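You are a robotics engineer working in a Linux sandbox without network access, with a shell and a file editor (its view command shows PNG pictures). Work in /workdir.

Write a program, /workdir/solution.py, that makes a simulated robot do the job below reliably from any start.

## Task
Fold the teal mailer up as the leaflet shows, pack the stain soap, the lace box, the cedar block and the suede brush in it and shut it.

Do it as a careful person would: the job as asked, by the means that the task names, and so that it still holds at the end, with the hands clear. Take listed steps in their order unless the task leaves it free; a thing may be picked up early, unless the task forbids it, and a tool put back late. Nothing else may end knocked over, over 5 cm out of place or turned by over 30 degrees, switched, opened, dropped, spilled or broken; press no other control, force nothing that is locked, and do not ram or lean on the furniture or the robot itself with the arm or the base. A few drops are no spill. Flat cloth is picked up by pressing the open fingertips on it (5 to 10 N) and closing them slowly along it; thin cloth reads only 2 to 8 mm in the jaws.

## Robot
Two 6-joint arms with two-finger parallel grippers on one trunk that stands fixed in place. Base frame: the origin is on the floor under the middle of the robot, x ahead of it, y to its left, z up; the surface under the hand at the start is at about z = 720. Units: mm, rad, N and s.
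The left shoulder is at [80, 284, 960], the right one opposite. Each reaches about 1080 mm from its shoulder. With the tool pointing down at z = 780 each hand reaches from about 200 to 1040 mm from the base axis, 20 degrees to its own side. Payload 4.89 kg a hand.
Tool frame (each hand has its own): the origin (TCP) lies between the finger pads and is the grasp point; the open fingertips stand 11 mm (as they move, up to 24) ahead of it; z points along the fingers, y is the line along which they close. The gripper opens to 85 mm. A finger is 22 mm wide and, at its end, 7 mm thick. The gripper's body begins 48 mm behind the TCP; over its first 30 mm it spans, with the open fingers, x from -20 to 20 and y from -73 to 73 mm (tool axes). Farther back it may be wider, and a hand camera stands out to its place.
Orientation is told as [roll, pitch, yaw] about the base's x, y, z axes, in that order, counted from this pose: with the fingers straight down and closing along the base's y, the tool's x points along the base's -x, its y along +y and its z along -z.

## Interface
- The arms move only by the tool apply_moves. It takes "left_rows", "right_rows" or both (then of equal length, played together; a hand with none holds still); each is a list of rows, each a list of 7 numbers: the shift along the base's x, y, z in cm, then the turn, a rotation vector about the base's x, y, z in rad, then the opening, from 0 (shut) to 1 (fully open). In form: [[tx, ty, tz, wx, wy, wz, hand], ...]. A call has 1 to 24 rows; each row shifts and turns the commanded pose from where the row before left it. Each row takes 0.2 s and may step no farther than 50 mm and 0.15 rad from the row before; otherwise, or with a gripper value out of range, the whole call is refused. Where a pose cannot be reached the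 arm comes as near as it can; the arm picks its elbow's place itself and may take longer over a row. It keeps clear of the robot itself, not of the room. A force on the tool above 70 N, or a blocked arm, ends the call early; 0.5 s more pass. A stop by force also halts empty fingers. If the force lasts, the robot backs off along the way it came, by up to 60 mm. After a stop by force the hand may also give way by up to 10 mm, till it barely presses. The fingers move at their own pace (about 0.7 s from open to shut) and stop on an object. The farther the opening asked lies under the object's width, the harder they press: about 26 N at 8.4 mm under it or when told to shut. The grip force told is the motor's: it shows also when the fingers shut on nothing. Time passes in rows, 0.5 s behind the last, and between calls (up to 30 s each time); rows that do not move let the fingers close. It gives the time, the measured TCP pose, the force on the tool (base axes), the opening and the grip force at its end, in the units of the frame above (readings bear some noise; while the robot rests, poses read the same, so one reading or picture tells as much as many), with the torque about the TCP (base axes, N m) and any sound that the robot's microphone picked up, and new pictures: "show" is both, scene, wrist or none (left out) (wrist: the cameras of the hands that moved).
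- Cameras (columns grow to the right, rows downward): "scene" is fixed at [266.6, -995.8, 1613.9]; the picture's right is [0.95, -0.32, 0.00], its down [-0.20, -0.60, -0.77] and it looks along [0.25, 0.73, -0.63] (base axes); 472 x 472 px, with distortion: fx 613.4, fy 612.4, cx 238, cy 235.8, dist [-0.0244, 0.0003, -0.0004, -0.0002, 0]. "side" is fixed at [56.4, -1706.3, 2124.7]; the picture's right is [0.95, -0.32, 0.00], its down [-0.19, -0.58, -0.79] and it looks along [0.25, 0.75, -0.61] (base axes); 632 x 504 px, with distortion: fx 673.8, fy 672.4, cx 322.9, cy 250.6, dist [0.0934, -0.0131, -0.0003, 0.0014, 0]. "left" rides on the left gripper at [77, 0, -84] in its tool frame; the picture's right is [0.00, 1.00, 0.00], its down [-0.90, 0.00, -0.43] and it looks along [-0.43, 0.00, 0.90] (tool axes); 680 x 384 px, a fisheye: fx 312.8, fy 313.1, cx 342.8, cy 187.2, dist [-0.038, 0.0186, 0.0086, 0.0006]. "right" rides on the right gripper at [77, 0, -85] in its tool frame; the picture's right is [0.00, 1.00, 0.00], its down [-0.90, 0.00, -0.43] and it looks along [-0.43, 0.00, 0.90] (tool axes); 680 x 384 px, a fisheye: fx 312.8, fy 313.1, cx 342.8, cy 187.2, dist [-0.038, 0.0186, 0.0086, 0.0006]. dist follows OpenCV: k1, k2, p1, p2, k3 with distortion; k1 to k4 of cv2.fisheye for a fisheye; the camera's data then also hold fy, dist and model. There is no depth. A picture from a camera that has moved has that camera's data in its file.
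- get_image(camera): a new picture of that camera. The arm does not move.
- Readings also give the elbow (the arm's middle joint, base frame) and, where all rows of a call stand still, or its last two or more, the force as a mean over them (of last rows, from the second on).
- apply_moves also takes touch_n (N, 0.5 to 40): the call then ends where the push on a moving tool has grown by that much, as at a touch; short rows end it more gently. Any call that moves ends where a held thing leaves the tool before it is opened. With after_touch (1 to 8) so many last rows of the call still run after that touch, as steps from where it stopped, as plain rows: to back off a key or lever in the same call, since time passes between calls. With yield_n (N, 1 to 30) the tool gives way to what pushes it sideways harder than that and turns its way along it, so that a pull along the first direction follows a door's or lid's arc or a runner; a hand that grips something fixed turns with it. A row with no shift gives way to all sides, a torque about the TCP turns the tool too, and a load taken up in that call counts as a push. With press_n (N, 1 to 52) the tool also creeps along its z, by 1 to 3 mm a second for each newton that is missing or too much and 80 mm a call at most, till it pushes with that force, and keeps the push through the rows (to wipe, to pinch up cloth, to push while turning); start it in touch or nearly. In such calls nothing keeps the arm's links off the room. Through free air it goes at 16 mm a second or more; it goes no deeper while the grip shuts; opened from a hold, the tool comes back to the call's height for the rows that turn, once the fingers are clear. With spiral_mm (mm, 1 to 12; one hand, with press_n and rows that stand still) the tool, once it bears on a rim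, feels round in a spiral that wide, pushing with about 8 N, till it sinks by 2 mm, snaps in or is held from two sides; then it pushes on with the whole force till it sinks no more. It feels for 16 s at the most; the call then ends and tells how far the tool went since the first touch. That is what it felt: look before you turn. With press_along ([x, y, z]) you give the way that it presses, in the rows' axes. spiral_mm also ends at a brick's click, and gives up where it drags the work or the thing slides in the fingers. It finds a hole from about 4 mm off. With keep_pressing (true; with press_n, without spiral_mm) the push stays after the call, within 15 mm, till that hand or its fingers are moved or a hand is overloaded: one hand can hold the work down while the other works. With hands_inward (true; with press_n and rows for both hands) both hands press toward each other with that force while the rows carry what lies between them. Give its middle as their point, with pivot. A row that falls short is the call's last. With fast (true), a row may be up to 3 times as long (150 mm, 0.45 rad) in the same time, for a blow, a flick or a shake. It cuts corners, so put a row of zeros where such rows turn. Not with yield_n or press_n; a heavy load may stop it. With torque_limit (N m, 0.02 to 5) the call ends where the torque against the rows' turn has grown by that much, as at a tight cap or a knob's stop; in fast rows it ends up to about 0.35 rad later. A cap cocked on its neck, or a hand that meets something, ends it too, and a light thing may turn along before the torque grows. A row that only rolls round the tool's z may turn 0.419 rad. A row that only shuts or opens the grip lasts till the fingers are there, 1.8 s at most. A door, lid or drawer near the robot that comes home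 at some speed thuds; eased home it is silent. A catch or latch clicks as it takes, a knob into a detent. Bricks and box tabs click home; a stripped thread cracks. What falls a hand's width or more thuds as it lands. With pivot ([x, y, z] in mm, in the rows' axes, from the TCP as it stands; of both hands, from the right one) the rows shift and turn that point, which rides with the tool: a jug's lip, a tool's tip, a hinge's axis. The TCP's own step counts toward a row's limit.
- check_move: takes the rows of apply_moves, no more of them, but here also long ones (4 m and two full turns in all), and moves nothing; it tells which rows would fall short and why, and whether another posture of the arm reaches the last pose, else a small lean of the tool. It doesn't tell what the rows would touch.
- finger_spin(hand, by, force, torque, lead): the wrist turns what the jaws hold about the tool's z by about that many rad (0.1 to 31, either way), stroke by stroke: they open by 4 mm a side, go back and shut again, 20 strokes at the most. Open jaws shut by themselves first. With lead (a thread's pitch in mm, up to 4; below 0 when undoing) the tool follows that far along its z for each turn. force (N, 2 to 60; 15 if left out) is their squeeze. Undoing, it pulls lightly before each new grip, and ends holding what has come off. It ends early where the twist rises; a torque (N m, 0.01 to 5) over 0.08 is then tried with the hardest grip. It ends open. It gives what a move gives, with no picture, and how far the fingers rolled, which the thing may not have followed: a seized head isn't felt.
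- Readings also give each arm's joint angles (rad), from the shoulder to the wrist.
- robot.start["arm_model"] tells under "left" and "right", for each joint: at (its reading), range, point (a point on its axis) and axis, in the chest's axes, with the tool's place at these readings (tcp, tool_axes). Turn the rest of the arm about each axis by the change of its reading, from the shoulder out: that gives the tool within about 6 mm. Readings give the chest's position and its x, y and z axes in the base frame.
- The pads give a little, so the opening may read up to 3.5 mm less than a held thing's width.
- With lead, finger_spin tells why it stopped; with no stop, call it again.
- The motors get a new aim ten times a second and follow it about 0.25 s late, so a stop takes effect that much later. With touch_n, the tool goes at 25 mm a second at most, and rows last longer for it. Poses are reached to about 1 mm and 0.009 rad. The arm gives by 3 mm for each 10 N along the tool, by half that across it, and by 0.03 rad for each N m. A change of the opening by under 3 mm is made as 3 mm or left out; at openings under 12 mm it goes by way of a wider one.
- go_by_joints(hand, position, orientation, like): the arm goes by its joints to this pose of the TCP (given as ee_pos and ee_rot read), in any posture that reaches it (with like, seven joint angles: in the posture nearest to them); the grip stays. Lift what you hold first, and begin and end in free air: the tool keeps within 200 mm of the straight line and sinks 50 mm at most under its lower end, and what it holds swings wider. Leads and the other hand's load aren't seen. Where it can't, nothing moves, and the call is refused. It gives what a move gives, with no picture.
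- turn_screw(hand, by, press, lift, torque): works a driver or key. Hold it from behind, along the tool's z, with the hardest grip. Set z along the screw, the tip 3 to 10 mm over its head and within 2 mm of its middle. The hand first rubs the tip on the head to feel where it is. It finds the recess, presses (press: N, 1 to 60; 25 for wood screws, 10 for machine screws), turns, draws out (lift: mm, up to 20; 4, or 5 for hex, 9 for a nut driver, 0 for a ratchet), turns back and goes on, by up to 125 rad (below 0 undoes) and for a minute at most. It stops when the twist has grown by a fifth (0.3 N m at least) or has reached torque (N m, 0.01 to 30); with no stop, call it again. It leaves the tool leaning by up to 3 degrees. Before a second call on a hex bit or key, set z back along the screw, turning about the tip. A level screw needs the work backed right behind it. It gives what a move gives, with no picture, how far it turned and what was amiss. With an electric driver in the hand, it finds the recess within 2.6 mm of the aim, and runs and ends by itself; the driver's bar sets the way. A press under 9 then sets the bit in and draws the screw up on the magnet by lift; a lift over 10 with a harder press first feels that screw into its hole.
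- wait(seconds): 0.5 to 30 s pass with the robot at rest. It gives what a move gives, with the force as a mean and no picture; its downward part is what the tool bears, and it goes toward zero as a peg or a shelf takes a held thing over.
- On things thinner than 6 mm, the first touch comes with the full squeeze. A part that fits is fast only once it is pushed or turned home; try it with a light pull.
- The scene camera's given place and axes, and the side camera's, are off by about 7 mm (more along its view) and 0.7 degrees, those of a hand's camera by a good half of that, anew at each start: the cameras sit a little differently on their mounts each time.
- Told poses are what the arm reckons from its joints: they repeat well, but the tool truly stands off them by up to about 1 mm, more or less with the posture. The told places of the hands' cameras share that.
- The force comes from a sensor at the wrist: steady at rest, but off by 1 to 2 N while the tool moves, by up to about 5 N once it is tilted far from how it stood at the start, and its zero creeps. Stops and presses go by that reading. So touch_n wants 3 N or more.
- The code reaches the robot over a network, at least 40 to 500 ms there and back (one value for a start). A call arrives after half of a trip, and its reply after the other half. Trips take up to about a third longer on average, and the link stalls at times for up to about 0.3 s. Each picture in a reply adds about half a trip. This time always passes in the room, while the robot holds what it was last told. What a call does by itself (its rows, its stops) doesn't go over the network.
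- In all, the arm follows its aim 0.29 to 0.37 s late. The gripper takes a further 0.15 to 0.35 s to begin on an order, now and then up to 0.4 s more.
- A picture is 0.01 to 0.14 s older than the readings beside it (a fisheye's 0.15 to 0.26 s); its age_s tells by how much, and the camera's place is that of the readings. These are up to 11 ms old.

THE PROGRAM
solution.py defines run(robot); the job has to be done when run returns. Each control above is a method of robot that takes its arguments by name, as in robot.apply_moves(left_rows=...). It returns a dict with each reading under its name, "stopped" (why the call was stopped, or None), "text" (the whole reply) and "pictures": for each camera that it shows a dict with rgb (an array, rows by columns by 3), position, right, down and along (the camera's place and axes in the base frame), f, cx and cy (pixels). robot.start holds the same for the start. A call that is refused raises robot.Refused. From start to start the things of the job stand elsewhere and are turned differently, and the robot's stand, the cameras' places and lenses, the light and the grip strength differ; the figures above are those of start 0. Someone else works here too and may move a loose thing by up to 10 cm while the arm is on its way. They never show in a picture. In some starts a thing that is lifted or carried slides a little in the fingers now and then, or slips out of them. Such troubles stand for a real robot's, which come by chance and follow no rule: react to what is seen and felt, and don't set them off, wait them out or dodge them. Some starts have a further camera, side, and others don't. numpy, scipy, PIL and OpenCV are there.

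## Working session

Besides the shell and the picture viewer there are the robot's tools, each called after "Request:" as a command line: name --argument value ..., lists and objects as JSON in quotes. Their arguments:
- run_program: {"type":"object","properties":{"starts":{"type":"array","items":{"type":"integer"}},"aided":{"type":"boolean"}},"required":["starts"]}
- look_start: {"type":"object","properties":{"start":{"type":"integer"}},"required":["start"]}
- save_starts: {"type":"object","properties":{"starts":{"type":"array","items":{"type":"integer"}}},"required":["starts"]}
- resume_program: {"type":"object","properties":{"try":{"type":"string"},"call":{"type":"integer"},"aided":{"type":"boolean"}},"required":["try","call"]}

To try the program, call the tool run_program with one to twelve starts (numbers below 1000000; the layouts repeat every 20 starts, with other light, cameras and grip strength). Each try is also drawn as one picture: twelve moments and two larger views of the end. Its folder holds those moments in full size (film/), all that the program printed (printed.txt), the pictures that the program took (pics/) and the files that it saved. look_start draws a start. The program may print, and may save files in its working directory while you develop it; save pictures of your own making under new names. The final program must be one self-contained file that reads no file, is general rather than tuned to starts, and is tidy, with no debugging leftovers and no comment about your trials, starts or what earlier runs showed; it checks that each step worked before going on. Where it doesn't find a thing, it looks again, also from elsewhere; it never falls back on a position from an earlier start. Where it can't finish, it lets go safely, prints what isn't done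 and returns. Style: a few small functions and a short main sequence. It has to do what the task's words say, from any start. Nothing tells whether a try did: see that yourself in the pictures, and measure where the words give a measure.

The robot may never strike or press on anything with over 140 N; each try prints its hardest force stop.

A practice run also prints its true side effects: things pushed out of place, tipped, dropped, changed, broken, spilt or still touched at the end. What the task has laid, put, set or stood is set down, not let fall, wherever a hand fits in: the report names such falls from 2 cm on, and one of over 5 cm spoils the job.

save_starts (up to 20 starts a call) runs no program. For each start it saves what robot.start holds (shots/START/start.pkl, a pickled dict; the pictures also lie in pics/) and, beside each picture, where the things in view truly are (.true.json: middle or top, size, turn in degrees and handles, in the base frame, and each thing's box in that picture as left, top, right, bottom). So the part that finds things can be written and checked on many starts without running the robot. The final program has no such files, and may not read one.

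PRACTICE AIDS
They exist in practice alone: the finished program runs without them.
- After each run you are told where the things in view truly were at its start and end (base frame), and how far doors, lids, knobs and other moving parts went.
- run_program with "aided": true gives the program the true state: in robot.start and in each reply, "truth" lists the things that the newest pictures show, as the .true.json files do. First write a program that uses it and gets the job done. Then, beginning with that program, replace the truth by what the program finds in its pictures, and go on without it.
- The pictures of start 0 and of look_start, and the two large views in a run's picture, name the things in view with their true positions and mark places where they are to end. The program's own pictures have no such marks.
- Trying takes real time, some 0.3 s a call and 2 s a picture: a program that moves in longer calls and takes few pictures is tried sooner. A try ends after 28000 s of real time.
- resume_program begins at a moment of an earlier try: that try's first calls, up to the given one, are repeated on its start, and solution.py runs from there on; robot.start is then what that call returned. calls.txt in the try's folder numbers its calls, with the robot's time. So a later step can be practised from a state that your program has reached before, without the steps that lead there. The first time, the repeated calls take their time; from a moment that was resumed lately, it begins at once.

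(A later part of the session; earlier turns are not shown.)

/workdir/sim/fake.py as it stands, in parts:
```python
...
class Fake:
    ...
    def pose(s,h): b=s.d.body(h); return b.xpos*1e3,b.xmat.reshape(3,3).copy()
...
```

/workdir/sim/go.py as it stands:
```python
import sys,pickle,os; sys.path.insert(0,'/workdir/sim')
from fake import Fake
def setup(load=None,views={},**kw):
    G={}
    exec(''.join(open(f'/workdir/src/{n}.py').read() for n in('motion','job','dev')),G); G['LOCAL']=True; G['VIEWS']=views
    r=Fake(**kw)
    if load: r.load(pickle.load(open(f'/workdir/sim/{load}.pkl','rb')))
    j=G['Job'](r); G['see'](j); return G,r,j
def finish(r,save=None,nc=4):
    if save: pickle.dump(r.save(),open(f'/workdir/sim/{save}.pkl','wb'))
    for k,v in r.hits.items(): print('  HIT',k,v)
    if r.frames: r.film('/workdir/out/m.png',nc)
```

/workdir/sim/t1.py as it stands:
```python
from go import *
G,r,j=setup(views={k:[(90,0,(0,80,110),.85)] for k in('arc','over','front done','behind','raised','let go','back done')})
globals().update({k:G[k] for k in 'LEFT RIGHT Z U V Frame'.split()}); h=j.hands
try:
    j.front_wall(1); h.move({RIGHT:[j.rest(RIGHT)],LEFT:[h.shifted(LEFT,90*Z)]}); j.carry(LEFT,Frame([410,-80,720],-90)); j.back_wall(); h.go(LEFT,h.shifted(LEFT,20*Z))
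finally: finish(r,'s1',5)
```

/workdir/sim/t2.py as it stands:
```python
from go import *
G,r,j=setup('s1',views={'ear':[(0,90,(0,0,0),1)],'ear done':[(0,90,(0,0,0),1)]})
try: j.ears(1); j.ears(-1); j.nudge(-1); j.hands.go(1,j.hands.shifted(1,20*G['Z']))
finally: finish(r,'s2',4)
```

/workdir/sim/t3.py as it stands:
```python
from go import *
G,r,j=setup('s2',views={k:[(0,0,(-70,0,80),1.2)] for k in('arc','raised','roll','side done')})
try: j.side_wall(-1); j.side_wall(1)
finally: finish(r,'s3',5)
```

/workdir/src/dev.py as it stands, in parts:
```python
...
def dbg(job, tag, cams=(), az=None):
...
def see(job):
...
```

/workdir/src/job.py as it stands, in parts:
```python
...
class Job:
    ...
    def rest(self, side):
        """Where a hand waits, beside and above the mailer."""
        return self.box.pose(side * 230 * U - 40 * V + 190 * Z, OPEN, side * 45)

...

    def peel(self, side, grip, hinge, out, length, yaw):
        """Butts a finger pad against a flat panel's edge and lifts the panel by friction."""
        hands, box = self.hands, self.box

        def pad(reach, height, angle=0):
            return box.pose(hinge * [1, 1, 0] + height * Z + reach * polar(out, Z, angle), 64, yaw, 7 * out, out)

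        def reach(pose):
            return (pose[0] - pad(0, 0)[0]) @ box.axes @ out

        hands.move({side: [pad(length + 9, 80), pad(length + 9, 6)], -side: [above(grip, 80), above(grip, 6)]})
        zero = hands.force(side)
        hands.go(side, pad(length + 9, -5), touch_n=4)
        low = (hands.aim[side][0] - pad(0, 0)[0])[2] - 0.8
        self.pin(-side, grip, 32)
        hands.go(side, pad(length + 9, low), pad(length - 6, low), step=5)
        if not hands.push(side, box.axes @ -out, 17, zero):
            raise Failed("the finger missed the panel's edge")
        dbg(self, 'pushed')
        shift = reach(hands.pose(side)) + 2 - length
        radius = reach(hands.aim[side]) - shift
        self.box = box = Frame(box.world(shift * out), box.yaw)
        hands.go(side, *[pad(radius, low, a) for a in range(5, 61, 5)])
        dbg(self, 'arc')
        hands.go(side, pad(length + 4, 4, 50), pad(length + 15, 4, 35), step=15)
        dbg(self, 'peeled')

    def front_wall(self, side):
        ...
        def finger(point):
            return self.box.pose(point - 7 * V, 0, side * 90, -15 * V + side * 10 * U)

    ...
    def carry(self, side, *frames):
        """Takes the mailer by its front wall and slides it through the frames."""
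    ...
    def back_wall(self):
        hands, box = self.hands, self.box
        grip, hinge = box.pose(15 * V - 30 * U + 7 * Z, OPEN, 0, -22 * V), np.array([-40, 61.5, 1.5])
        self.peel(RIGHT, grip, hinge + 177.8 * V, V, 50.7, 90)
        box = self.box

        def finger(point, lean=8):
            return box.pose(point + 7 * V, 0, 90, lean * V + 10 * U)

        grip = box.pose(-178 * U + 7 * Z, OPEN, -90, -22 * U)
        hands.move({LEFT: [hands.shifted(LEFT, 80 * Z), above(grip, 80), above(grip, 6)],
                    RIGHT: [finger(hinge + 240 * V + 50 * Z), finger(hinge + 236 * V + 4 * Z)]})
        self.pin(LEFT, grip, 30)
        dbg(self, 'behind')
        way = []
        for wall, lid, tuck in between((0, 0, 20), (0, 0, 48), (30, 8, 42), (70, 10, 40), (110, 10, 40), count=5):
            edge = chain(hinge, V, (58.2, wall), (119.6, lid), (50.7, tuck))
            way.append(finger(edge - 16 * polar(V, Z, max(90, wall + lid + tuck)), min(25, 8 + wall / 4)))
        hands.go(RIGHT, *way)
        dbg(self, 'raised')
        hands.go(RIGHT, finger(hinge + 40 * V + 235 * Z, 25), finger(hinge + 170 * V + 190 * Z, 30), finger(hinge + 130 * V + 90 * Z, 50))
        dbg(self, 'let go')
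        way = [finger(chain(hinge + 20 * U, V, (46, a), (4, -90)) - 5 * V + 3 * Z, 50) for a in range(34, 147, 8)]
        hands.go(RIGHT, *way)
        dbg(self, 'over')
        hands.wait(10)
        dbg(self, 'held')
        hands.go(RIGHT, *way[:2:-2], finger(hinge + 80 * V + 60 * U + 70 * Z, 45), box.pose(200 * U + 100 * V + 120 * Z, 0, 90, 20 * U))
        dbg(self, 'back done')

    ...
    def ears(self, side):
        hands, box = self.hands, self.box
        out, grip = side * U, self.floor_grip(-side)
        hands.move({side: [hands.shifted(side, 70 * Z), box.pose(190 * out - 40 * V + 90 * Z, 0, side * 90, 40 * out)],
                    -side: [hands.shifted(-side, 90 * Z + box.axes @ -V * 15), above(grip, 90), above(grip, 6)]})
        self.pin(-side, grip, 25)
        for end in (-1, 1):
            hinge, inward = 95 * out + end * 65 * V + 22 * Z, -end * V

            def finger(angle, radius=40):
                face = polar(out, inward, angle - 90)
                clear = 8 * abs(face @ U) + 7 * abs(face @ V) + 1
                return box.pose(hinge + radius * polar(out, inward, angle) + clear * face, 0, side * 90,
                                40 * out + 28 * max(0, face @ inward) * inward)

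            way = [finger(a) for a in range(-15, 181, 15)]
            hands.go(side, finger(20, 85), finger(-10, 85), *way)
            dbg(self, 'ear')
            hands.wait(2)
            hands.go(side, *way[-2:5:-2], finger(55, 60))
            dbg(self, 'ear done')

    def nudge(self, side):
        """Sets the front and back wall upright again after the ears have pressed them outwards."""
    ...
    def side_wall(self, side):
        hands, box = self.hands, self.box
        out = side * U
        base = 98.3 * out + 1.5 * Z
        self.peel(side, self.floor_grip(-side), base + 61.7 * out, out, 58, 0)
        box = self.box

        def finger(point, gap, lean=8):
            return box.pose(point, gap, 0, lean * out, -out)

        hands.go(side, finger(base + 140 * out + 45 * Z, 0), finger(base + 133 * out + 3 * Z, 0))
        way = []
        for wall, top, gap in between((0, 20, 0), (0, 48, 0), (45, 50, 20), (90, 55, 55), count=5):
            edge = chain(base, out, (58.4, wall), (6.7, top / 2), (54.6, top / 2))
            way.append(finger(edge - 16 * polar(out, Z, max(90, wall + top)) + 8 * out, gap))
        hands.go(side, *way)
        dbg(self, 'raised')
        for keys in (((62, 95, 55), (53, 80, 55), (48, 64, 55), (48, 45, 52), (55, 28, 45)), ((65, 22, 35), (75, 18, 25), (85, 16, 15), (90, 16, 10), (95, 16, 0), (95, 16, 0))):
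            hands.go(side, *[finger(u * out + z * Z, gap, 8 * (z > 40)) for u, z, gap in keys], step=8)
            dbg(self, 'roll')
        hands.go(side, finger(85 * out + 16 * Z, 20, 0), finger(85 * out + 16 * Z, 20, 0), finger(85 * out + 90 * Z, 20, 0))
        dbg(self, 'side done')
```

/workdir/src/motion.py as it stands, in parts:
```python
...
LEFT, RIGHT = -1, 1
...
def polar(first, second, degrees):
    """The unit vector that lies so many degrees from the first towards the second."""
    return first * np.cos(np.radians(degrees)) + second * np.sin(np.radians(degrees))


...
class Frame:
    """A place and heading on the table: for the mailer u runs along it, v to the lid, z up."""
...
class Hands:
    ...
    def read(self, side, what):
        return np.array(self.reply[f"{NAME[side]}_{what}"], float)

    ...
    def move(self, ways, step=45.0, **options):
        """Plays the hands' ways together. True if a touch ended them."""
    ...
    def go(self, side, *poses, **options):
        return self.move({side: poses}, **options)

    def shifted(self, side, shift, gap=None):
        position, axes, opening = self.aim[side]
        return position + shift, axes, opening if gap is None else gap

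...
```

View /workdir/start0/pics/000_side.png

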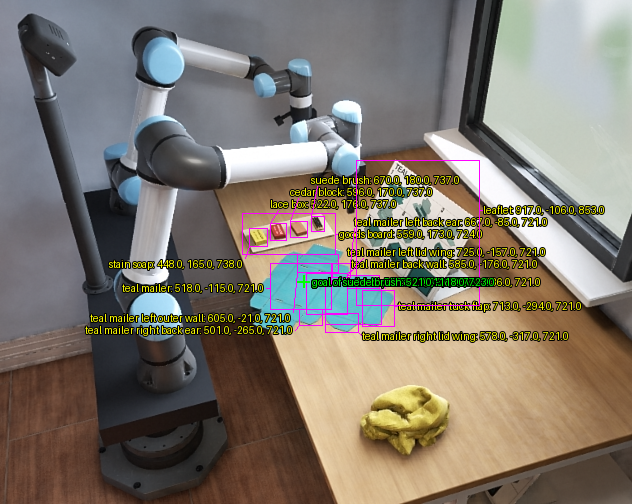

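```bash
cd /workdir; python3 - <<'E'
import re
s=open('src/job.py').read()
s=s.replace("""        hands.go(RIGHT, finger(hinge + 40 * V + 235 * Z, 25), finger(hinge + 170 * V + 190 * Z, 30), finger(hinge + 130 * V + 90 * Z, 50))
""","""        hands.go(RIGHT, *way[-2:9:-2], finger(hinge + 130 * V + 90 * Z, 50))
""")
s=s.replace("def peel(self, side, grip, hinge, out, length, yaw):","def peel(self, side, grip, hinge, out, length, yaw, newtons=17):")
s=s.replace("box.axes @ -out, 17, zero)","box.axes @ -out, newtons, zero)")
s=s.replace("shift = reach(hands.pose(side)) + 2 - length","shift = reach(hands.pose(side)) + newtons / 8.5 - length")
s=s.replace("base + 61.7 * out, out, 58, 0)","base + 61.7 * out, out, 58, 0, 8)")
open('src/job.py','w').write(s)
E
cat > exp/f1.py <<'E'
DBG={k:['scene'] for k in ('peeled','front done','carried','raised','let go','back done','ear done','nudged')}
def run(robot):
    j=Job(robot); see(j); h=j.hands
    j.front_wall(1)
    h.move({RIGHT:[j.rest(RIGHT)],LEFT:[h.shifted(LEFT,90*Z)]})
    see(j)
    j.carry(LEFT,Frame([410,-80,720],-90))
    see(j)
    j.back_wall()
    h.go(LEFT,h.shifted(LEFT,70*Z)); see(j)
    j.ears(1); j.ears(-1); j.nudge(-1)
    h.move({RIGHT:[h.shifted(RIGHT,70*Z)],LEFT:[h.shifted(LEFT,70*Z)]})
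    dbg(j,'end',('scene','side','left','right'))
E
cd sim; time python3 t1.py; python3 t2.py; python3 t3.py; cd ..; ./mk f1
```

```text
pushed     t=9 |l [ 0 29 10] F[ 0.5  2.9 32.8] g85 |r [ 30 -84   5] F[  1.5 -16.9  -0.2] g67 |box [-0.1  1.4] 0.2 tilt 0 
arc        t=12 |l [ 0 27 10] F[ 0.   3.5 32.7] g85 |r [ 30 -58  53] F[  0.6 -11.1  13. ] g66 |box [-0.1  0.4] 0.3 tilt 0 FW=58
peeled     t=13 |l [ 0 27 10] F[ 0.   2.7 32.8] g85 |r [ 30 -89  49] F[0. 0. 0.] g64 |box [-0.1  0.4] 0.3 tilt 0 FW=26
over       t=19 |l [ 0 27 10] F[ 0.   1.2 32.8] g85 |r [ 30 -36  34] F[-0.2 -1.6  4.3] g0 |box [-0.1  0.4] 0.3 tilt 0 FW=134
held       t=29 |l [ 0 27 10] F[-0.   0.7 32.8] g85 |r [ 30 -36  33] F[ 0.  -2.2  2.2] g0 |box [-0.1  0.5] 0.3 tilt 0 FW=135
front done t=31 |l [ 0 27 10] F[-0.   0.5 32.8] g85 |r [ 30 -99  92] F[0. 0. 0.] g0 |box [-0.1  0.5] 0.3 tilt 0 FW=78
pinched    t=36 |l [  0 -62  29] F[-0.  -0.   1.8] g3 |r [230 -40 190] F[0. 0. 0.] g85 |box [ 0.3 -0.5] 0.0 tilt 0 FW=90
carried    t=39 |l [  0 -62  98] F[0. 0. 0.] g40 |r [250  16 190] F[0. 0. 0.] g85 |box [0.6 0.3] -0.0 tilt 0 FW=78
pushed     t=47 |l [-30  14   7] F[-1.2 -4.9 31.7] g85 |r [-40 256   5] F[-0.5 18.8 -0.2] g67 |box [ 0.8 -0.8] 0.0 tilt 0 FW=77 TF=-2
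arc        t=50 |l [-30  15   7] F[-0.5 -6.7 31.6] g85 |r [-41 233  47] F[ 0.1 10.2 12. ] g66 |box [ 0.8 -0.7] 0.2 tilt 0 FW=77 TF=58
peeled     t=51 |l [-30  15   7] F[-0.4 -5.4 31.7] g85 |r [-40 261  45] F[0. 0. 0.] g64 |box [ 0.8 -0.7] 0.2 tilt 0 FW=77 TF=26
behind     t=58 |l [-178    0    7] F[ 0.9  1.  28.7] g85 |r [-40 305   6] F[0. 0. 0.] g0 |box [ 0.8 -0.6] 0.2 tilt 0 FW=76 TF=26
raised     t=62 |l [-178    0    7] F[-0.  -0.1 28.7] g85 |r [-40 -44 172] F[ 0.2 -0.4  2. ] g0 |box [ 0.7 -1.2] 0.0 tilt 0 BW=93 FW=76 LID=31 TF=40
let go     t=66 |l [-178    0    7] F[-0.  -0.  28.7] g85 |r [-40 198  92] F[0. 0. 0.] g0 |box [ 0.7 -1.2] 0.0 tilt 0 BW=39 FW=76 LID=10 TF=27
over       t=69 |l [-178   -1    7] F[-0.1 -0.5 28.7] g85 |r [-20  27  35] F[-0.1  2.7  5.7] g0 |box [ 0.7 -3.3] -0.5 tilt 0 BW=137 FW=75 LBE=-2 LID=11 RBE=-2 TF=25
held       t=79 |l [-178    0    7] F[-0.  -0.1 28.7] g85 |r [-20  27  34] F[0.1 2.5 3.6] g0 |box [ 0.7 -4.1] -0.8 tilt 0 BW=137 FW=75 LBE=-2 LID=11 RBE=-2 TF=24
back done  t=83 |l [-178    0    7] F[-0.  -0.  28.7] g85 |r [200 100 120] F[0. 0. 0.] g0 |box [ 0.7 -4.2] -0.8 tilt 0 BW=75 FW=74 LID=10 TF=24
  HIT ('let go', 'right acoup', 'tuck flap') 2.3
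  HIT ('let go', 'lid', 'right acoup') 1.9
ear        t=92 |l [-20  -6   7] F[ 0.3  0.6 24.5] g20 |r [ 55 -57  22] F[0.4 1.5 0.2] g0 |box [-0.1 -0.1] 0.0 tilt 0 BW=75 FW=59 LID=10 RFE=169 TF=23
ear done   t=96 |l [-20  -6   7] F[ 0.1  0.2 24.5] g20 |r [139 -22  22] F[0. 0. 0.] g0 |box [-0.1 -0.1] 0.0 tilt 0 BW=75 FW=59 LID=10 RFE=93 TF=23
ear        t=100 |l [-20  -6   7] F[-0.1  0.1 24.4] g20 |r [55 57 22] F[ 0.7 -1.6  0.4] g0 |box [-0.1 -0.1] -0.0 tilt 0 BW=53 FW=59 LID=10 RBE=167 RFE=102 TF=23
ear done   t=104 |l [-20  -6   7] F[-0.1  0.1 24.4] g20 |r [139  23  22] F[0. 0. 0.] g0 |box [-0.1 -0.1] 0.0 tilt 0 BW=53 FW=59 LID=10 RBE=92 RFE=93 TF=23
ear        t=113 |l [-56 -57  23] F[-0.4  1.5  0.2] g0 |r [20 -5  7] F[ 0.6 -0.9 27.3] g20 |box [-0.1  0.1] 0.0 tilt 0 BW=53 FW=59 LFE=168 LID=9 RBE=92 RFE=93 TF=22
ear done   t=117 |l [-139  -22   22] F[0. 0. 0.] g0 |r [20 -5  7] F[ 0.3 -0.5 27.3] g20 |box [-0.1  0.1] 0.0 tilt 0 BW=53 FW=59 LFE=93 LID=9 RBE=92 RFE=93 TF=22
ear        t=121 |l [-55  57  22] F[-0.1  0.1  0. ] g0 |r [21 -5  7] F[ 6.5 -2.6 27.2] g20 |box [14.6 -1.9] -5.0 tilt 0 BW=55 FW=59 LBE=6 LFE=93 LID=7 RBE=91 RFE=92 TF=22
ear done   t=125 |l [-139   22   22] F[0. 0. 0.] g0 |r [20 -5  7] F[ 3.1 -1.2 27.2] g20 |box [14.4 -1.8] -5.0 tilt 0 BW=55 FW=59 LBE=6 LFE=93 LID=7 RBE=91 RFE=92 TF=22
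nudged     t=128 |l [-175  100   70] F[0. 0. 0.] g0 |r [21 -6  7] F[ 6.6 -5.6 27.2] g20 |box [ 36.9 -18. ] -11.8 tilt 0 BW=45 FW=60 LBE=9 LFE=92 LLW=-5 LID=6 RBE=91 RFE=92 TF=22
nudged     t=131 |l [-175 -100   71] F[0. 0. 0.] g0 |r [20 -5  7] F[ 3.2 -2.7 27.3] g20 |box [ 36.7 -17.8] -11.8 tilt 0 BW=45 FW=78 LBE=9 LFE=92 LLW=-5 LID=6 RBE=91 RFE=92 TF=22
  HIT ('ear done', 'right acoup', 'right front ear') 0.6
  HIT ('ear', 'right acoup', 'right front ear') 0.7
  HIT ('ear done', 'left bcoup', 'left front ear') 0.4
  HIT ('ear', 'left bcoup', 'left front ear') 0.6
  HIT ('ear done', 'left blink', 'left lid wing') 30.5
  HIT ('ear done', 'left alink', 'left lid wing') 28.9
  HIT ('ear done', 'left palm', 'left lid wing') 21.3
  HIT ('ear done', 'left lid wing', 'left bfol') 16.4
pushed     t=140 |l [-183    0    5] F[-17.1   0.2  -0.3] g67 |r [20 -5  7] F[ 3.3 -2.  32.8] g20 |box [0.4 0.1] 0.0 tilt 0 BW=45 FW=77 LBE=9 LFE=92 LIW=-6 LLW=-5 LOW=6 LWT=-6 LID=6 RBE=90 RFE=92 TF=21
arc        t=143 |l [-157    0   54] F[-7.6  0.2 10.5] g65 |r [18 -5  7] F[ 4.3 -1.1 32.8] g20 |box [-1.1  0.2] 0.0 tilt 0 BW=45 FW=77 LBE=9 LFE=92 LIW=59 LLW=-5 LWT=4 LID=6 RBE=90 RFE=91 TF=21
peeled     t=144 |l [-188    0   50] F[0. 0. 0.] g64 |r [18 -5  7] F[ 3.5 -0.8 32.8] g20 |box [-1.2  0.2] 0.0 tilt 0 BW=45 FW=77 LBE=9 LFE=92 LIW=25 LLW=-5 LID=6 RBE=90 RFE=91 TF=21
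raised     t=149 |l [-99   0  84] F[0. 0. 0.] g55 |r [18 -5  7] F[ 1.5 -0.3 32.8] g20 |box [-1.3  0.2] 0.0 tilt 0 BW=42 FW=77 LBE=5 LFE=92 LIW=24 LLW=-4 LOW=3 LWT=3 LID=6 RBE=90 RFE=91 TF=21
roll       t=152 |l [-77   0  28] F[0. 0. 0.] g45 |r [18 -5  7] F[ 0.8 -0.2 32.9] g20 |box [-1.3  0.2] 0.0 tilt 0 BW=43 FW=76 LBE=5 LFE=92 LIW=24 LLW=-4 LOW=3 LWT=3 LID=6 RBE=90 RFE=91 TF=21
roll       t=154 |l [-95   1  16] F[-1.5  0.3  0.6] g3 |r [18 -5  7] F[ 0.7 -0.1 32.9] g20 |box [-1.3  0.2] 0.0 tilt 0 BW=43 FW=76 LBE=5 LFE=91 LIW=24 LLW=-4 LOW=3 LWT=3 LID=6 RBE=90 RFE=91 TF=21
side done  t=155 |l [-95   0  90] F[0. 0. 0.] g20 |r [18 -5  7] F[ 0.5 -0.1 32.9] g20 |box [-1.3  0.2] 0.0 tilt 0 BW=43 FW=76 LBE=5 LFE=91 LIW=24 LLW=-4 LOW=3 LWT=3 LID=6 RBE=90 RFE=91 TF=21
real	0m24.398s
user	0m24.400s
sys	0m0.080s
Traceback (most recent call last):
  File "/workdir/sim/t3.py", line 3, in <module>
    try: j.side_wall(-1); j.side_wall(1)
                          ~~~~~~~~~~~^^^
  File "<string>", line 279, in side_wall
  File "<string>", line 170, in peel
Failed: the finger missed the panel's edge
```

```bash
cd /workdir; python3 - <<'E'
s=open('src/job.py').read()
s=s.replace("hinge, inward = 95 * out + end * 65 * V + 22 * Z, -end * V","hinge, inward = 95 * out + end * 65 * V, -end * V")
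s=s.replace("""                return box.pose(hinge + radius * polar(out, inward, angle) + clear * face, 0, side * 90,""","""                height = 11 + 9 * np.sin(np.radians(angle))
                return box.pose(hinge + radius * polar(out, inward, angle) + clear * face + height * Z, 0, side * 90,""")
s=s.replace("for a in range(-15, 181, 15)]","for a in range(-15, 166, 15)]")
s=s.replace("""            dbg(self, 'ear done')
""","""            dbg(self, 'ear done')
        self.nudge(side)
""")
open('src/job.py','w').write(s)
E
sed -i 's/ j.nudge(-1);//' sim/t2.py; sed -i 's/; j.nudge(-1)//' exp/f1.py; cd sim; python3 t2.py; python3 t3.py; cd ..; ./mk f1
```

```text
ear        t=92 |l [-20  -6   7] F[ 0.3  0.6 24.5] g20 |r [ 59 -45  13] F[1.  1.1 0.6] g0 |box [-0.1 -0. ] 0.0 tilt 0 BW=75 FW=72 LID=10 RFE=157 TF=23
ear done   t=96 |l [-20  -6   7] F[ 0.1  0.2 24.5] g20 |r [139 -22  18] F[0. 0. 0.] g0 |box [-0.1 -0.1] 0.0 tilt 0 BW=75 FW=71 LID=10 RFE=87 TF=23
ear        t=100 |l [-20  -6   7] F[-0.1  0.1 24.4] g20 |r [59 45 14] F[ 1.5 -1.1  0.9] g0 |box [-0.1 -0.1] -0.0 tilt 0 BW=72 FW=71 LID=10 RBE=158 RFE=107 TF=23
ear done   t=103 |l [-20  -6   7] F[-0.1  0.1 24.4] g20 |r [139  23  18] F[0. 0. 0.] g0 |box [-0.2 -0.1] 0.0 tilt 0 BW=71 FW=71 LID=10 RBE=87 RFE=87 TF=23
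nudged     t=107 |l [-20  -6   7] F[-0.1  0.  24.4] g20 |r [175 100  70] F[0. 0. 0.] g0 |box [-0.2 -0.1] 0.0 tilt 0 BW=76 FW=70 LID=9 RBE=87 RFE=87 TF=23
nudged     t=110 |l [-20  -6   7] F[-0.   0.  24.4] g20 |r [ 175 -100   70] F[0. 0. 0.] g0 |box [-0.2 -0.1] 0.0 tilt 0 BW=76 FW=78 LID=9 RBE=87 RFE=87 TF=23
ear        t=119 |l [-59 -45  14] F[-1.   1.2  0.8] g0 |r [20 -5  7] F[ 0.2 -0.4 27.7] g20 |box [-0.1  0. ] 0.0 tilt 0 BW=76 FW=74 LFE=158 LID=9 RBE=87 RFE=86 TF=22
ear done   t=123 |l [-139  -23   19] F[0. 0. 0.] g0 |r [20 -5  7] F[ 0.2 -0.3 27.7] g20 |box [-0.1  0. ] 0.0 tilt 0 BW=75 FW=73 LFE=87 LID=9 RBE=86 RFE=86 TF=22
ear        t=127 |l [-59  45  13] F[-1.5 -1.1  1. ] g0 |r [20 -4  7] F[ 0.2 -0.1 27.7] g20 |box [-0.1  0. ] 0.0 tilt 0 BW=72 FW=73 LBE=158 LFE=108 LID=9 RBE=86 RFE=86 TF=22
ear done   t=131 |l [-139   22   19] F[0. 0. 0.] g0 |r [20 -4  7] F[ 0.2  0.  27.7] g20 |box [-0.1  0.1] 0.0 tilt 0 BW=72 FW=72 LBE=87 LFE=87 LID=9 RBE=86 RFE=86 TF=22
nudged     t=134 |l [-175  100   70] F[0. 0. 0.] g0 |r [20 -4  7] F[ 0.1 -0.  27.7] g20 |box [-0.1  0. ] 0.0 tilt 0 BW=77 FW=72 LBE=87 LFE=87 LID=9 RBE=86 RFE=86 TF=22
nudged     t=137 |l [-175 -100   70] F[0. 0. 0.] g0 |r [20 -4  7] F[ 0.1  0.  27.7] g20 |box [-0.1  0.1] 0.0 tilt 0 BW=76 FW=78 LBE=87 LFE=87 LID=9 RBE=86 RFE=86 TF=22
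  HIT ('', 'right front ear', 'right bfol') 1.1
  HIT ('ear done', 'right back ear', 'right afol') 0.7
  HIT ('ear done', 'right acoup', 'right front ear') 0.9
  HIT ('ear', 'right acoup', 'right front ear') 0.5
  HIT ('nudged', 'left front ear', 'left afol') 0.6
  HIT ('ear done', 'left back ear', 'left bfol') 1.3
  HIT ('ear done', 'left bcoup', 'left front ear') 0.8
  HIT ('ear', 'left bcoup', 'left front ear') 0.5
  HIT ('ear done', 'left bcoup', 'left lid wing') 0.7
pushed     t=146 |l [-183    0    5] F[-17.    0.3  -0.3] g67 |r [20 -5  7] F[ 3.2 -2.3 32.8] g20 |box [0.5 0.2] 0.0 tilt 0 BW=76 FW=77 LBE=87 LFE=87 LIW=-6 LOW=6 LWT=-6 LID=9 RBE=86 RFE=86 TF=21
arc        t=149 |l [-156    0   51] F[-5.5  0.   1.6] g65 |r [18 -5  7] F[ 3.9 -1.2 32.8] g20 |box [-1.2  0.2] 0.0 tilt 0 BW=76 FW=77 LBE=87 LFE=87 LIW=-53 LOW=58 LWT=-12 LID=9 RBE=86 RFE=86 TF=21
peeled     t=150 |l [-188    0   50] F[0. 0. 0.] g64 |r [18 -5  7] F[ 3.1 -1.  32.8] g20 |box [-1.3  0.2] 0.0 tilt 0 BW=76 FW=77 LBE=87 LFE=87 LIW=-16 LOW=25 LID=9 RBE=86 RFE=86 TF=21
raised     t=155 |l [-99   0  85] F[-1.9  0.   1.5] g55 |r [18 -5  7] F[ 1.5 -0.3 32.8] g20 |box [-1.3  0.3] 0.0 tilt 0 BW=76 FW=77 LBE=94 LFE=95 LIW=26 LOW=91 LWT=27 LID=9 RBE=86 RFE=85 TF=21
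roll       t=158 |l [-78   0  29] F[-0.6  0.   4.1] g45 |r [18 -5  7] F[ 1.  -0.2 32.8] g20 |box [-1.3  0.3] 0.0 tilt 0 BW=76 FW=77 LBE=96 LFE=96 LIW=84 LOW=92 LWT=49 LID=9 RBE=86 RFE=85 TF=21
roll       t=160 |l [-91   0  21] F[19.1 -1.  17.4] g24 |r [16 -5  7] F[-5.2  0.2 32.8] g20 |box [-2.7  0.4] 0.0 tilt 0 BW=77 FW=78 LBE=89 LFE=89 LIW=113 LOW=89 LWT=46 LID=9 RBE=85 RFE=85 TF=21
side done  t=161 |l [-95   0  90] F[-0. -0.  0.] g20 |r [16 -5  7] F[-5.5  0.2 32.9] g20 |box [-3.   0.4] 0.0 tilt 0 BW=78 FW=78 LBE=87 LFE=87 LIW=61 LOW=49 LWT=26 LID=9 RBE=85 RFE=85 TF=21
   STOP forceTraceback (most recent call last):
  File "/workdir/sim/t3.py", line 3, in <module>
    try: j.side_wall(-1); j.side_wall(1)
                          ~~~~~~~~~~~^^^
  File "<string>", line 281, in side_wall
  File "<string>", line 163, in peel
  File "<string>", line 95, in move
Failed: force
```

```bash
cd /workdir; python3 - <<'E'
s=open('src/job.py').read()
s=s.replace("def peel(self, side, grip, hinge, out, length, yaw, newtons=17):","def peel(self, side, grip, hinge, out, length, yaw, slack=0):")
s=s.replace("box.axes @ -out, newtons, zero)","box.axes @ -out, 17, zero)")
s=s.replace("shift = reach(hands.pose(side)) + newtons / 8.5 - length","shift = reach(hands.pose(side)) + 2 - length")
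s=s.replace("base + 61.7 * out, out, 58, 0, 8)","base + 61.7 * out, out, 58, 0, 1.8)")
s=s.replace("[pad(radius, low, a) for a in range(5, 61, 5)]","[pad(radius + slack * (a < 12), low, a) for a in range(0, 61, 5)]")
open('src/job.py','w').write(s)
E
cd sim; python3 t3.py 2>&1 | head -12; cd ..; ./mk f1
```

```text
pushed     t=146 |l [-183    0    5] F[-17.    0.3  -0.3] g67 |r [20 -5  7] F[ 3.2 -2.3 32.8] g20 |box [0.5 0.2] 0.0 tilt 0 BW=76 FW=77 LBE=87 LFE=87 LIW=-6 LOW=6 LWT=-6 LID=9 RBE=86 RFE=86 TF=21
arc        t=150 |l [-157    0   53] F[-8.4  0.2 11.7] g65 |r [19 -5  7] F[ 3.6 -1.2 32.8] g20 |box [-0.2  0.2] 0.0 tilt 0 BW=76 FW=77 LBE=87 LFE=87 LIW=59 LWT=3 LID=9 RBE=86 RFE=86 TF=21
peeled     t=151 |l [-188    0   50] F[0. 0. 0.] g64 |r [19 -5  7] F[ 2.9 -1.  32.8] g20 |box [-0.3  0.2] 0.0 tilt 0 BW=76 FW=77 LBE=87 LFE=87 LIW=26 LID=9 RBE=86 RFE=86 TF=21
raised     t=155 |l [-99   0  85] F[-0.3  0.1  2.2] g55 |r [19 -5  7] F[ 1.3 -0.4 32.8] g20 |box [-0.3  0.3] 0.0 tilt 0 BW=76 FW=77 LBE=86 LFE=87 LIW=59 LOW=80 LWT=14 LID=9 RBE=86 RFE=85 TF=21
roll       t=159 |l [-77   0  29] F[0.2 0.  3. ] g45 |r [19 -5  7] F[ 0.8 -0.2 32.8] g20 |box [-0.4  0.3] 0.0 tilt 0 BW=76 FW=76 LBE=94 LFE=94 LIW=87 LOW=90 LWT=46 LID=9 RBE=86 RFE=85 TF=21
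roll       t=160 |l [-90   0  21] F[21.7 -0.8 16. ] g24 |r [17 -5  7] F[-7.9  0.3 32.9] g20 |box [-2.4  0.4] 0.0 tilt 0 BW=77 FW=78 LBE=89 LFE=89 LIW=114 LOW=89 LWT=45 LID=9 RBE=85 RFE=85 TF=21
side done  t=162 |l [-95   0  90] F[-0.1 -0.   0.1] g20 |r [17 -5  7] F[-7.6  0.2 32.9] g20 |box [-2.6  0.4] 0.0 tilt 0 BW=78 FW=78 LBE=87 LFE=87 LIW=63 LOW=50 LWT=22 LID=9 RBE=85 RFE=85 TF=21
   STOP force
  HIT ('side done', 'right bcoup', 'right lid wing') 0.6
  HIT ('side done', 'right lid wing', 'right bfol') 0.7
  HIT ('side done', 'right box2', 'right lid wing') 0.5
Traceback (most recent call last):
```

Request:
run_program --starts '[7]' --aided true

```text
start 7: the program crashed; ended at 142 s after 68 calls; force stops 1, the hardest at 70 N; side effects: none; picture: runs/015_start7/film.png
truly, at the start (base frame, mm): teal mailer middle [464.0, 8.0, 721.0], turned -87.0 degrees; stain soap middle [722.0, 366.0, 738.0], turned 76.0 degrees; teal mailer inside top [468.0, 9.0, 723.0], turned -87.0 degrees; lace box middle [649.0, 380.0, 737.0], turned 70.0 degrees; cedar block middle [580.0, 409.0, 737.0], turned 76.0 degrees; suede brush middle [507.0, 423.0, 737.0], turned 70.0 degrees; teal mailer back wall middle [555.0, 13.0, 721.0], turned to -0.0 degrees (shut 90.0, open 0.0); teal mailer lid middle [643.0, 18.0, 721.0], turned to -0.0 degrees (shut 90.0, open 0.0); teal mailer right back ear middle [560.0, -109.0, 721.0], turned to 0.0 degrees (shut 90.0, open 0.0); teal mailer right lid wing middle [651.0, -90.0, 721.0], turned to 0.0 degrees (shut 90.0, open 0.0); goods board middle [614.0, 395.0, 724.0], turned 73.0 degrees; teal mailer left back ear middle [546.0, 135.0, 721.0], turned to 0.0 degrees (shut 90.0, open 0.0); teal mailer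 right outer wall middle [471.0, -119.0, 721.0], turned to 0.0 degrees (shut 90.0, open 0.0); teal mailer left lid wing middle [638.0, 127.0, 721.0], turned to 0.0 degrees (shut 90.0, open 0.0); teal mailer tuck flap middle [728.0, 23.0, 721.0], turned to -0.0 degrees (shut 90.0, open 0.0); teal mailer left outer wall middle [457.0, 136.0, 721.0], turned to 0.0 degrees (shut 90.0, open 0.0)
truly, at the end (base frame, mm): teal mailer middle [466.0, 28.0, 721.0], turned -70.0 degrees; stain soap middle [722.0, 366.0, 738.0], turned 76.0 degrees; teal mailer inside top [469.0, 29.0, 723.0], turned -70.0 degrees; lace box middle [649.0, 380.0, 737.0], turned 70.0 degrees; cedar block middle [580.0, 409.0, 737.0], turned 76.0 degrees; suede brush middle [507.0, 423.0, 737.0], turned 70.0 degrees; teal mailer right lid wing middle [600.0, -38.0, 833.0], turned to 3.7 degrees (shut 90.0, open 0.0); teal mailer back wall middle [533.0, 53.0, 749.0], turned to 69.0 degrees (shut 90.0, open 0.0); teal mailer right back ear middle [544.0, -51.0, 757.0], turned to 76.1 degrees (shut 90.0, open 0.0); teal mailer front wall middle [381.0, -3.0, 722.0], turned to 0.2 degrees (shut 90.0, open 0.0); teal mailer right wall top middle [520.0, -122.0, 722.0], turned to -0.0 degrees (shut 90.0, open 0.0); teal mailer left outer wall middle [422.0, 148.0, 722.0], turned to 0.1 degrees (shut 90.0, open 0.0); teal mailer right outer wall middle [509.0, -92.0, 722.0], turned to 0.0 degrees (shut 90.0, open 0.0); teal mailer right inner wall middle [531.0, -152.0, 722.0], turned to -0.0 degrees (shut 90.0, open 0.0); teal mailer left back ear middle [491.0, 167.0, 747.0], turned to 0.0 degrees (shut 90.0, open 0.0); teal mailer lid middle [564.0, 64.0, 831.0], turned to -0.6 degrees (shut 90.0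, open 0.0)
truly, parts that move: teal mailer back wall turns from 90 (shut) to 0 (open) degrees: -0 at the start, -0 to 123.7 on the way, 69 at the end; teal mailer lid turns from 90 (shut) to 0 (open) degrees: -0 at the start, -0.6 to 9.7 on the way, -0.6 at the end; teal mailer right back ear turns from 90 (shut) to 0 (open) degrees: 0 at the start, 0 to 137.1 on the way, 76.1 at the end; teal mailer right lid wing turns from 90 (shut) to 0 (open) degrees: 0 at the start, 0 to 3.7 on the way, 3.7 at the end; teal mailer left back ear turns from 90 (shut) to 0 (open) degrees: 0 at the start, 0 to 0.1 on the way, 0 at the end; teal mailer right outer wall turns from 90 (shut) to 0 (open) degrees: 0 at the start, 0 to 0.2 on the way, 0 at the end; teal mailer left lid wing turns from 90 (shut) to 0 (open) degrees: 0 at the start, 0 to 0 on the way, 0 at the end; teal mailer tuck flap turns from 90 (shut) to 0 (open) degrees: -0 at the start, -0 to 53.2 on the way, 24.3 at the end
Traceback (most recent call last):
  File "solution.py", line 352, in run
    j.ears(1); j.ears(-1)
    ~~~~~~^^^
  File "solution.py", line 264, in ears
    self.nudge(side)
    ~~~~~~~~~~^^^^^^
  File "solution.py", line 274, in nudge
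    self.hands.go(side, around, *way, way[-1], way[0], around)
    ~~~~~~~~~~~~~^^^^^^^^^^^^^^^^^^^^^^^^^^^^^^^^^^^^^^^^^^^^^
  File "solution.py", line 101, in go
    return self.move({side: poses}, **options)
           ~~~~~~~~~^^^^^^^^^^^^^^^^^^^^^^^^^^
  File "solution.py", line 95, in move
    raise Failed(why)
<run_path>.Failed: stopped in row 7 (left hand): the force on the tool passed its limit at 70 N (the readings are from after the stop); the commanded pose is now the measured one
```

```bash
cd /workdir; ./lg
```

```text
/workdir/runs/015_start7
   NOTE t=4 left joints allow a turn about the tool's z of: [3.316, -2.618]
   NOTE t=4 right joints allow a turn about the tool's z of: [4.014, -2.094]
   NOTE t=6 right joints allow a turn about the tool's z of: [4.014, -2.094]
   NOTE t=7 left joints allow a turn about the tool's z of: [3.316, -2.618]
   NOTE t=8 left joints allow a turn about the tool's z of: [3.316, -2.618]
   NOTE t=10 left joints allow a turn about the tool's z of: [3.316, -2.618]
   NOTE t=11 left joints allow a turn about the tool's z of: [3.316, -2.618]
   NOTE t=13 right joints allow a turn about the tool's z of: [4.014, -2.094]
   NOTE t=14 right joints allow a turn about the tool's z of: [4.014, -2.094]
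   NOTE t=15 right joints allow a turn about the tool's z of: [4.014, -2.094]
   NOTE t=16 right joints allow a turn about the tool's z of: [4.014, -2.094]
   NOTE t=17 right joints allow a turn about the tool's z of: [4.014, -1.92]
pushed     t=17 |l [ 1 32  9] F[-0.4  1.8 24.4] g85 |r [ 30 -80   4] F[  2.9 -15.9   3.1] g66 
   NOTE t=21 right joints allow a turn about the tool's z of: [4.014, -1.92]
arc        t=21 |l [ 1 27  9] F[-0.6  4.7 23.8] g85 |r [ 30 -55  46] F[ 0.3  0.2 -1.4] g63 
   NOTE t=22 right joints allow a turn about the tool's z of: [4.014, -2.094]
peeled     t=22 |l [ 1 27  9] F[-0.3  4.7 23.8] g85 |r [ 29 -90  49] F[ 0.4  0.2 -0.7] g63 |box [0.4 2.4] 1.0 tilt 0 
   NOTE t=25 right joints allow a turn about the tool's z of: [3.84, -2.094]
   NOTE t=30 right joints allow a turn about the tool's z of: [4.014, -1.92]
over       t=30 |l [ 1 27  9] F[ 0.2  4.2 23.9] g85 |r [ 30 -36  33] F[-0.3 -1.   0. ] g0 
held       t=40 |l [ 1 27  9] F[ 0.   4.  23.7] g85 |r [ 29 -36  33] F[ 0.  -1.2  0. ] g0 
   NOTE t=42 right joints allow a turn about the tool's z of: [4.014, -1.92]
front done t=42 |l [ 1 27  9] F[-0.6  4.3 23.5] g85 |r [ 29 -99  91] F[ 0.1 -0.4 -0.6] g0 |box [0.4 1.4] 1.0 tilt 0 
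   NOTE t=45 left joints allow a turn about the tool's z of: [3.316, -2.618]
   NOTE t=45 right joints allow a turn about the tool's z of: [3.665, -2.269]
   NOTE t=50 left joints allow a turn about the tool's z of: [2.094, -3.84]
pinched    t=50 |l [  0 -62  28] F[0.3 0.6 0.2] g0 |r [228 -45 190] F[0.  0.4 0. ] g85 
   NOTE t=52 left joints allow a turn about the tool's z of: [2.269, -3.665]
   NOTE t=54 left joints allow a turn about the tool's z of: [2.269, -3.665]
carried    t=54 |l [  0 -62  98] F[-0.1  0.4 -0.2] g40 |r [143  31 190] F[-0.1  0.1 -0.3] g85 |box [-88.  60.] 4.0 tilt 0 
   NOTE t=59 left joints allow a turn about the tool's z of: [3.665, -2.269]
   NOTE t=59 right joints allow a turn about the tool's z of: [4.189, -1.745]
   NOTE t=60 right joints allow a turn about the tool's z of: [4.189, -1.745]
   NOTE t=61 left joints allow a turn about the tool's z of: [3.665, -2.269]
   NOTE t=62 left joints allow a turn about the tool's z of: [3.665, -2.269]
   NOTE t=63 left joints allow a turn about the tool's z of: [3.665, -2.269]
   NOTE t=64 left joints allow a turn about the tool's z of: [3.665, -2.269]
   NOTE t=66 left joints allow a turn about the tool's z of: [3.665, -2.269]
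   NOTE t=67 right joints allow a turn about the tool's z of: [4.189, -1.745]
   NOTE t=68 right joints allow a turn about the tool's z of: [4.189, -1.745]
   NOTE t=70 right joints allow a turn about the tool's z of: [4.189, -1.745]
pushed     t=70 |l [-29  15   6] F[-2.7 -3.5 32.1] g85 |r [-39 257   6] F[-1.2 15.7  0. ] g66 
   NOTE t=73 right joints allow a turn about the tool's z of: [4.189, -1.745]
arc        t=73 |l [-29  14   6] F[-2.3 -5.2 32. ] g85 |r [-38 234  46] F[ 1.5 10.1  6.3] g66 
   NOTE t=75 right joints allow a turn about the tool's z of: [4.189, -1.745]
peeled     t=75 |l [-29  14   6] F[-2.2 -5.2 31.8] g85 |r [-40 261  47] F[-0.3 -0.2  0.4] g64 |box [ 0.9 -2.3] 0.0 tilt 0 TF=23
   NOTE t=79 left joints allow a turn about the tool's z of: [1.571, -4.538]
   NOTE t=79 right joints allow a turn about the tool's z of: [4.189, -1.745]
   NOTE t=80 left joints allow a turn about the tool's z of: [1.571, -4.538]
   NOTE t=81 left joints allow a turn about the tool's z of: [1.571, -4.538]
   NOTE t=82 left joints allow a turn about the tool's z of: [1.571, -4.538]
   NOTE t=84 left joints allow a turn about the tool's z of: [1.571, -4.538]
behind     t=84 |l [-178    1    6] F[ 0.7 -4.6 30.5] g85 |r [-40 304   6] F[-0.7 -0.5  1.2] g0 
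   NOTE t=90 right joints allow a turn about the tool's z of: [4.189, -1.745]
raised     t=90 |l [-178    0    6] F[ 0.6 -4.4 30.3] g85 |r [-40 -43 171] F[-0.6  0.1  3.1] g0 |box [ 0.8 -3.3] 0.0 tilt 0 BW=112 LID=10 TF=29
   NOTE t=93 right hand out of reach, approached as far as the arm can: row 12 (row 12: joint 3 at its end (1 is at the shoulder); short by 6.0 mm and 0.052 rad)
   NOTE t=93 right joints allow a turn about the tool's z of: [4.363, -1.571]
let go     t=93 |l [-178    1    6] F[ 1.  -3.5 29.6] g85 |r [-39 198 112] F[-1.4  0.3  2.8] g0 |box [ 0.8 -3.3] 0.0 tilt 0 BW=53 TF=24
   NOTE t=98 right joints allow a turn about the tool's z of: [4.363, -1.571]
over       t=98 |l [-178    1    6] F[ 0.5 -4.  30.4] g85 |r [-19  27  55] F[-1.3  2.2  4.9] g0 
held       t=109 |l [-178    1    6] F[ 0.8 -3.8 30.2] g85 |r [-19  27  55] F[-1.6  2.1  4.5] g0 
   NOTE t=112 right joints allow a turn about the tool's z of: [4.538, -1.396]
back done  t=112 |l [-178    1    6] F[-0.5 -3.3 30.1] g85 |r [201  99 145] F[-0.9 -1.2  0.2] g0 |box [ 0.8 -3.3] 0.0 tilt 0 BW=69
   NOTE t=114 left joints allow a turn about the tool's z of: [1.571, -4.538]
   NOTE t=117 left joints allow a turn about the tool's z of: [1.92, -4.189]
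   NOTE t=117 right joints allow a turn about the tool's z of: [4.712, -1.222]
   NOTE t=118 left joints allow a turn about the tool's z of: [1.92, -4.189]
   NOTE t=119 left joints allow a turn about the tool's z of: [1.92, -4.189]
   NOTE t=120 left joints allow a turn about the tool's z of: [1.92, -4.189]
   NOTE t=122 left joints allow a turn about the tool's z of: [1.92, -4.189]
   NOTE t=126 right joints allow a turn about the tool's z of: [4.538, -1.396]
ear        t=126 |l [-20  -5   6] F[-2.  -4.1 25. ] g21 |r [ 59 -46  35] F[-1.8 -1.5  2.8] g0 
   NOTE t=131 right joints allow a turn about the tool's z of: [4.538, -1.396]
ear done   t=131 |l [-20  -5   7] F[-2.4 -3.5 24.5] g21 |r [140 -23  42] F[-1.9 -1.8  1.1] g0 |box [0. 0.] 0.0 tilt 0 BW=69
   NOTE t=135 right joints allow a turn about the tool's z of: [4.189, -1.92]
ear        t=135 |l [-22  -4   7] F[-9.7 -2.2 24.6] g21 |r [60 44 39] F[-0.6 -3.1  1.5] g0 
   NOTE t=140 right joints allow a turn about the tool's z of: [4.538, -1.396]
ear done   t=140 |l [-22  -4   7] F[-9.9 -2.3 24.9] g21 |r [140  22  42] F[-2.  -2.2  1.3] g0 |box [-3.9  1.3] 2.0 tilt 0 BW=66 RBE=76
   STOP stopped in row 7 (left hand): the force on the tool passed its limit at 70 N (the readings are from after the stop); the commanded pose is now the measured one
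   NOTE t=142 right joints allow a turn about the tool's z of: [4.538, -1.396]
   NOTE t=142 stops so far: 1, the hardest at 70 N
    return self.move({side: poses}, **options)
           ~~~~~~~~~^^^^^^^^^^^^^^^^^^^^^^^^^^
  File "solution.py", line 95, in move
    raise Failed(why)
<run_path>.Failed: stopped in row 7 (left hand): the force on the tool passed its limit at 70 N (the readings are from after the stop); the commanded pose is now the measured one
```

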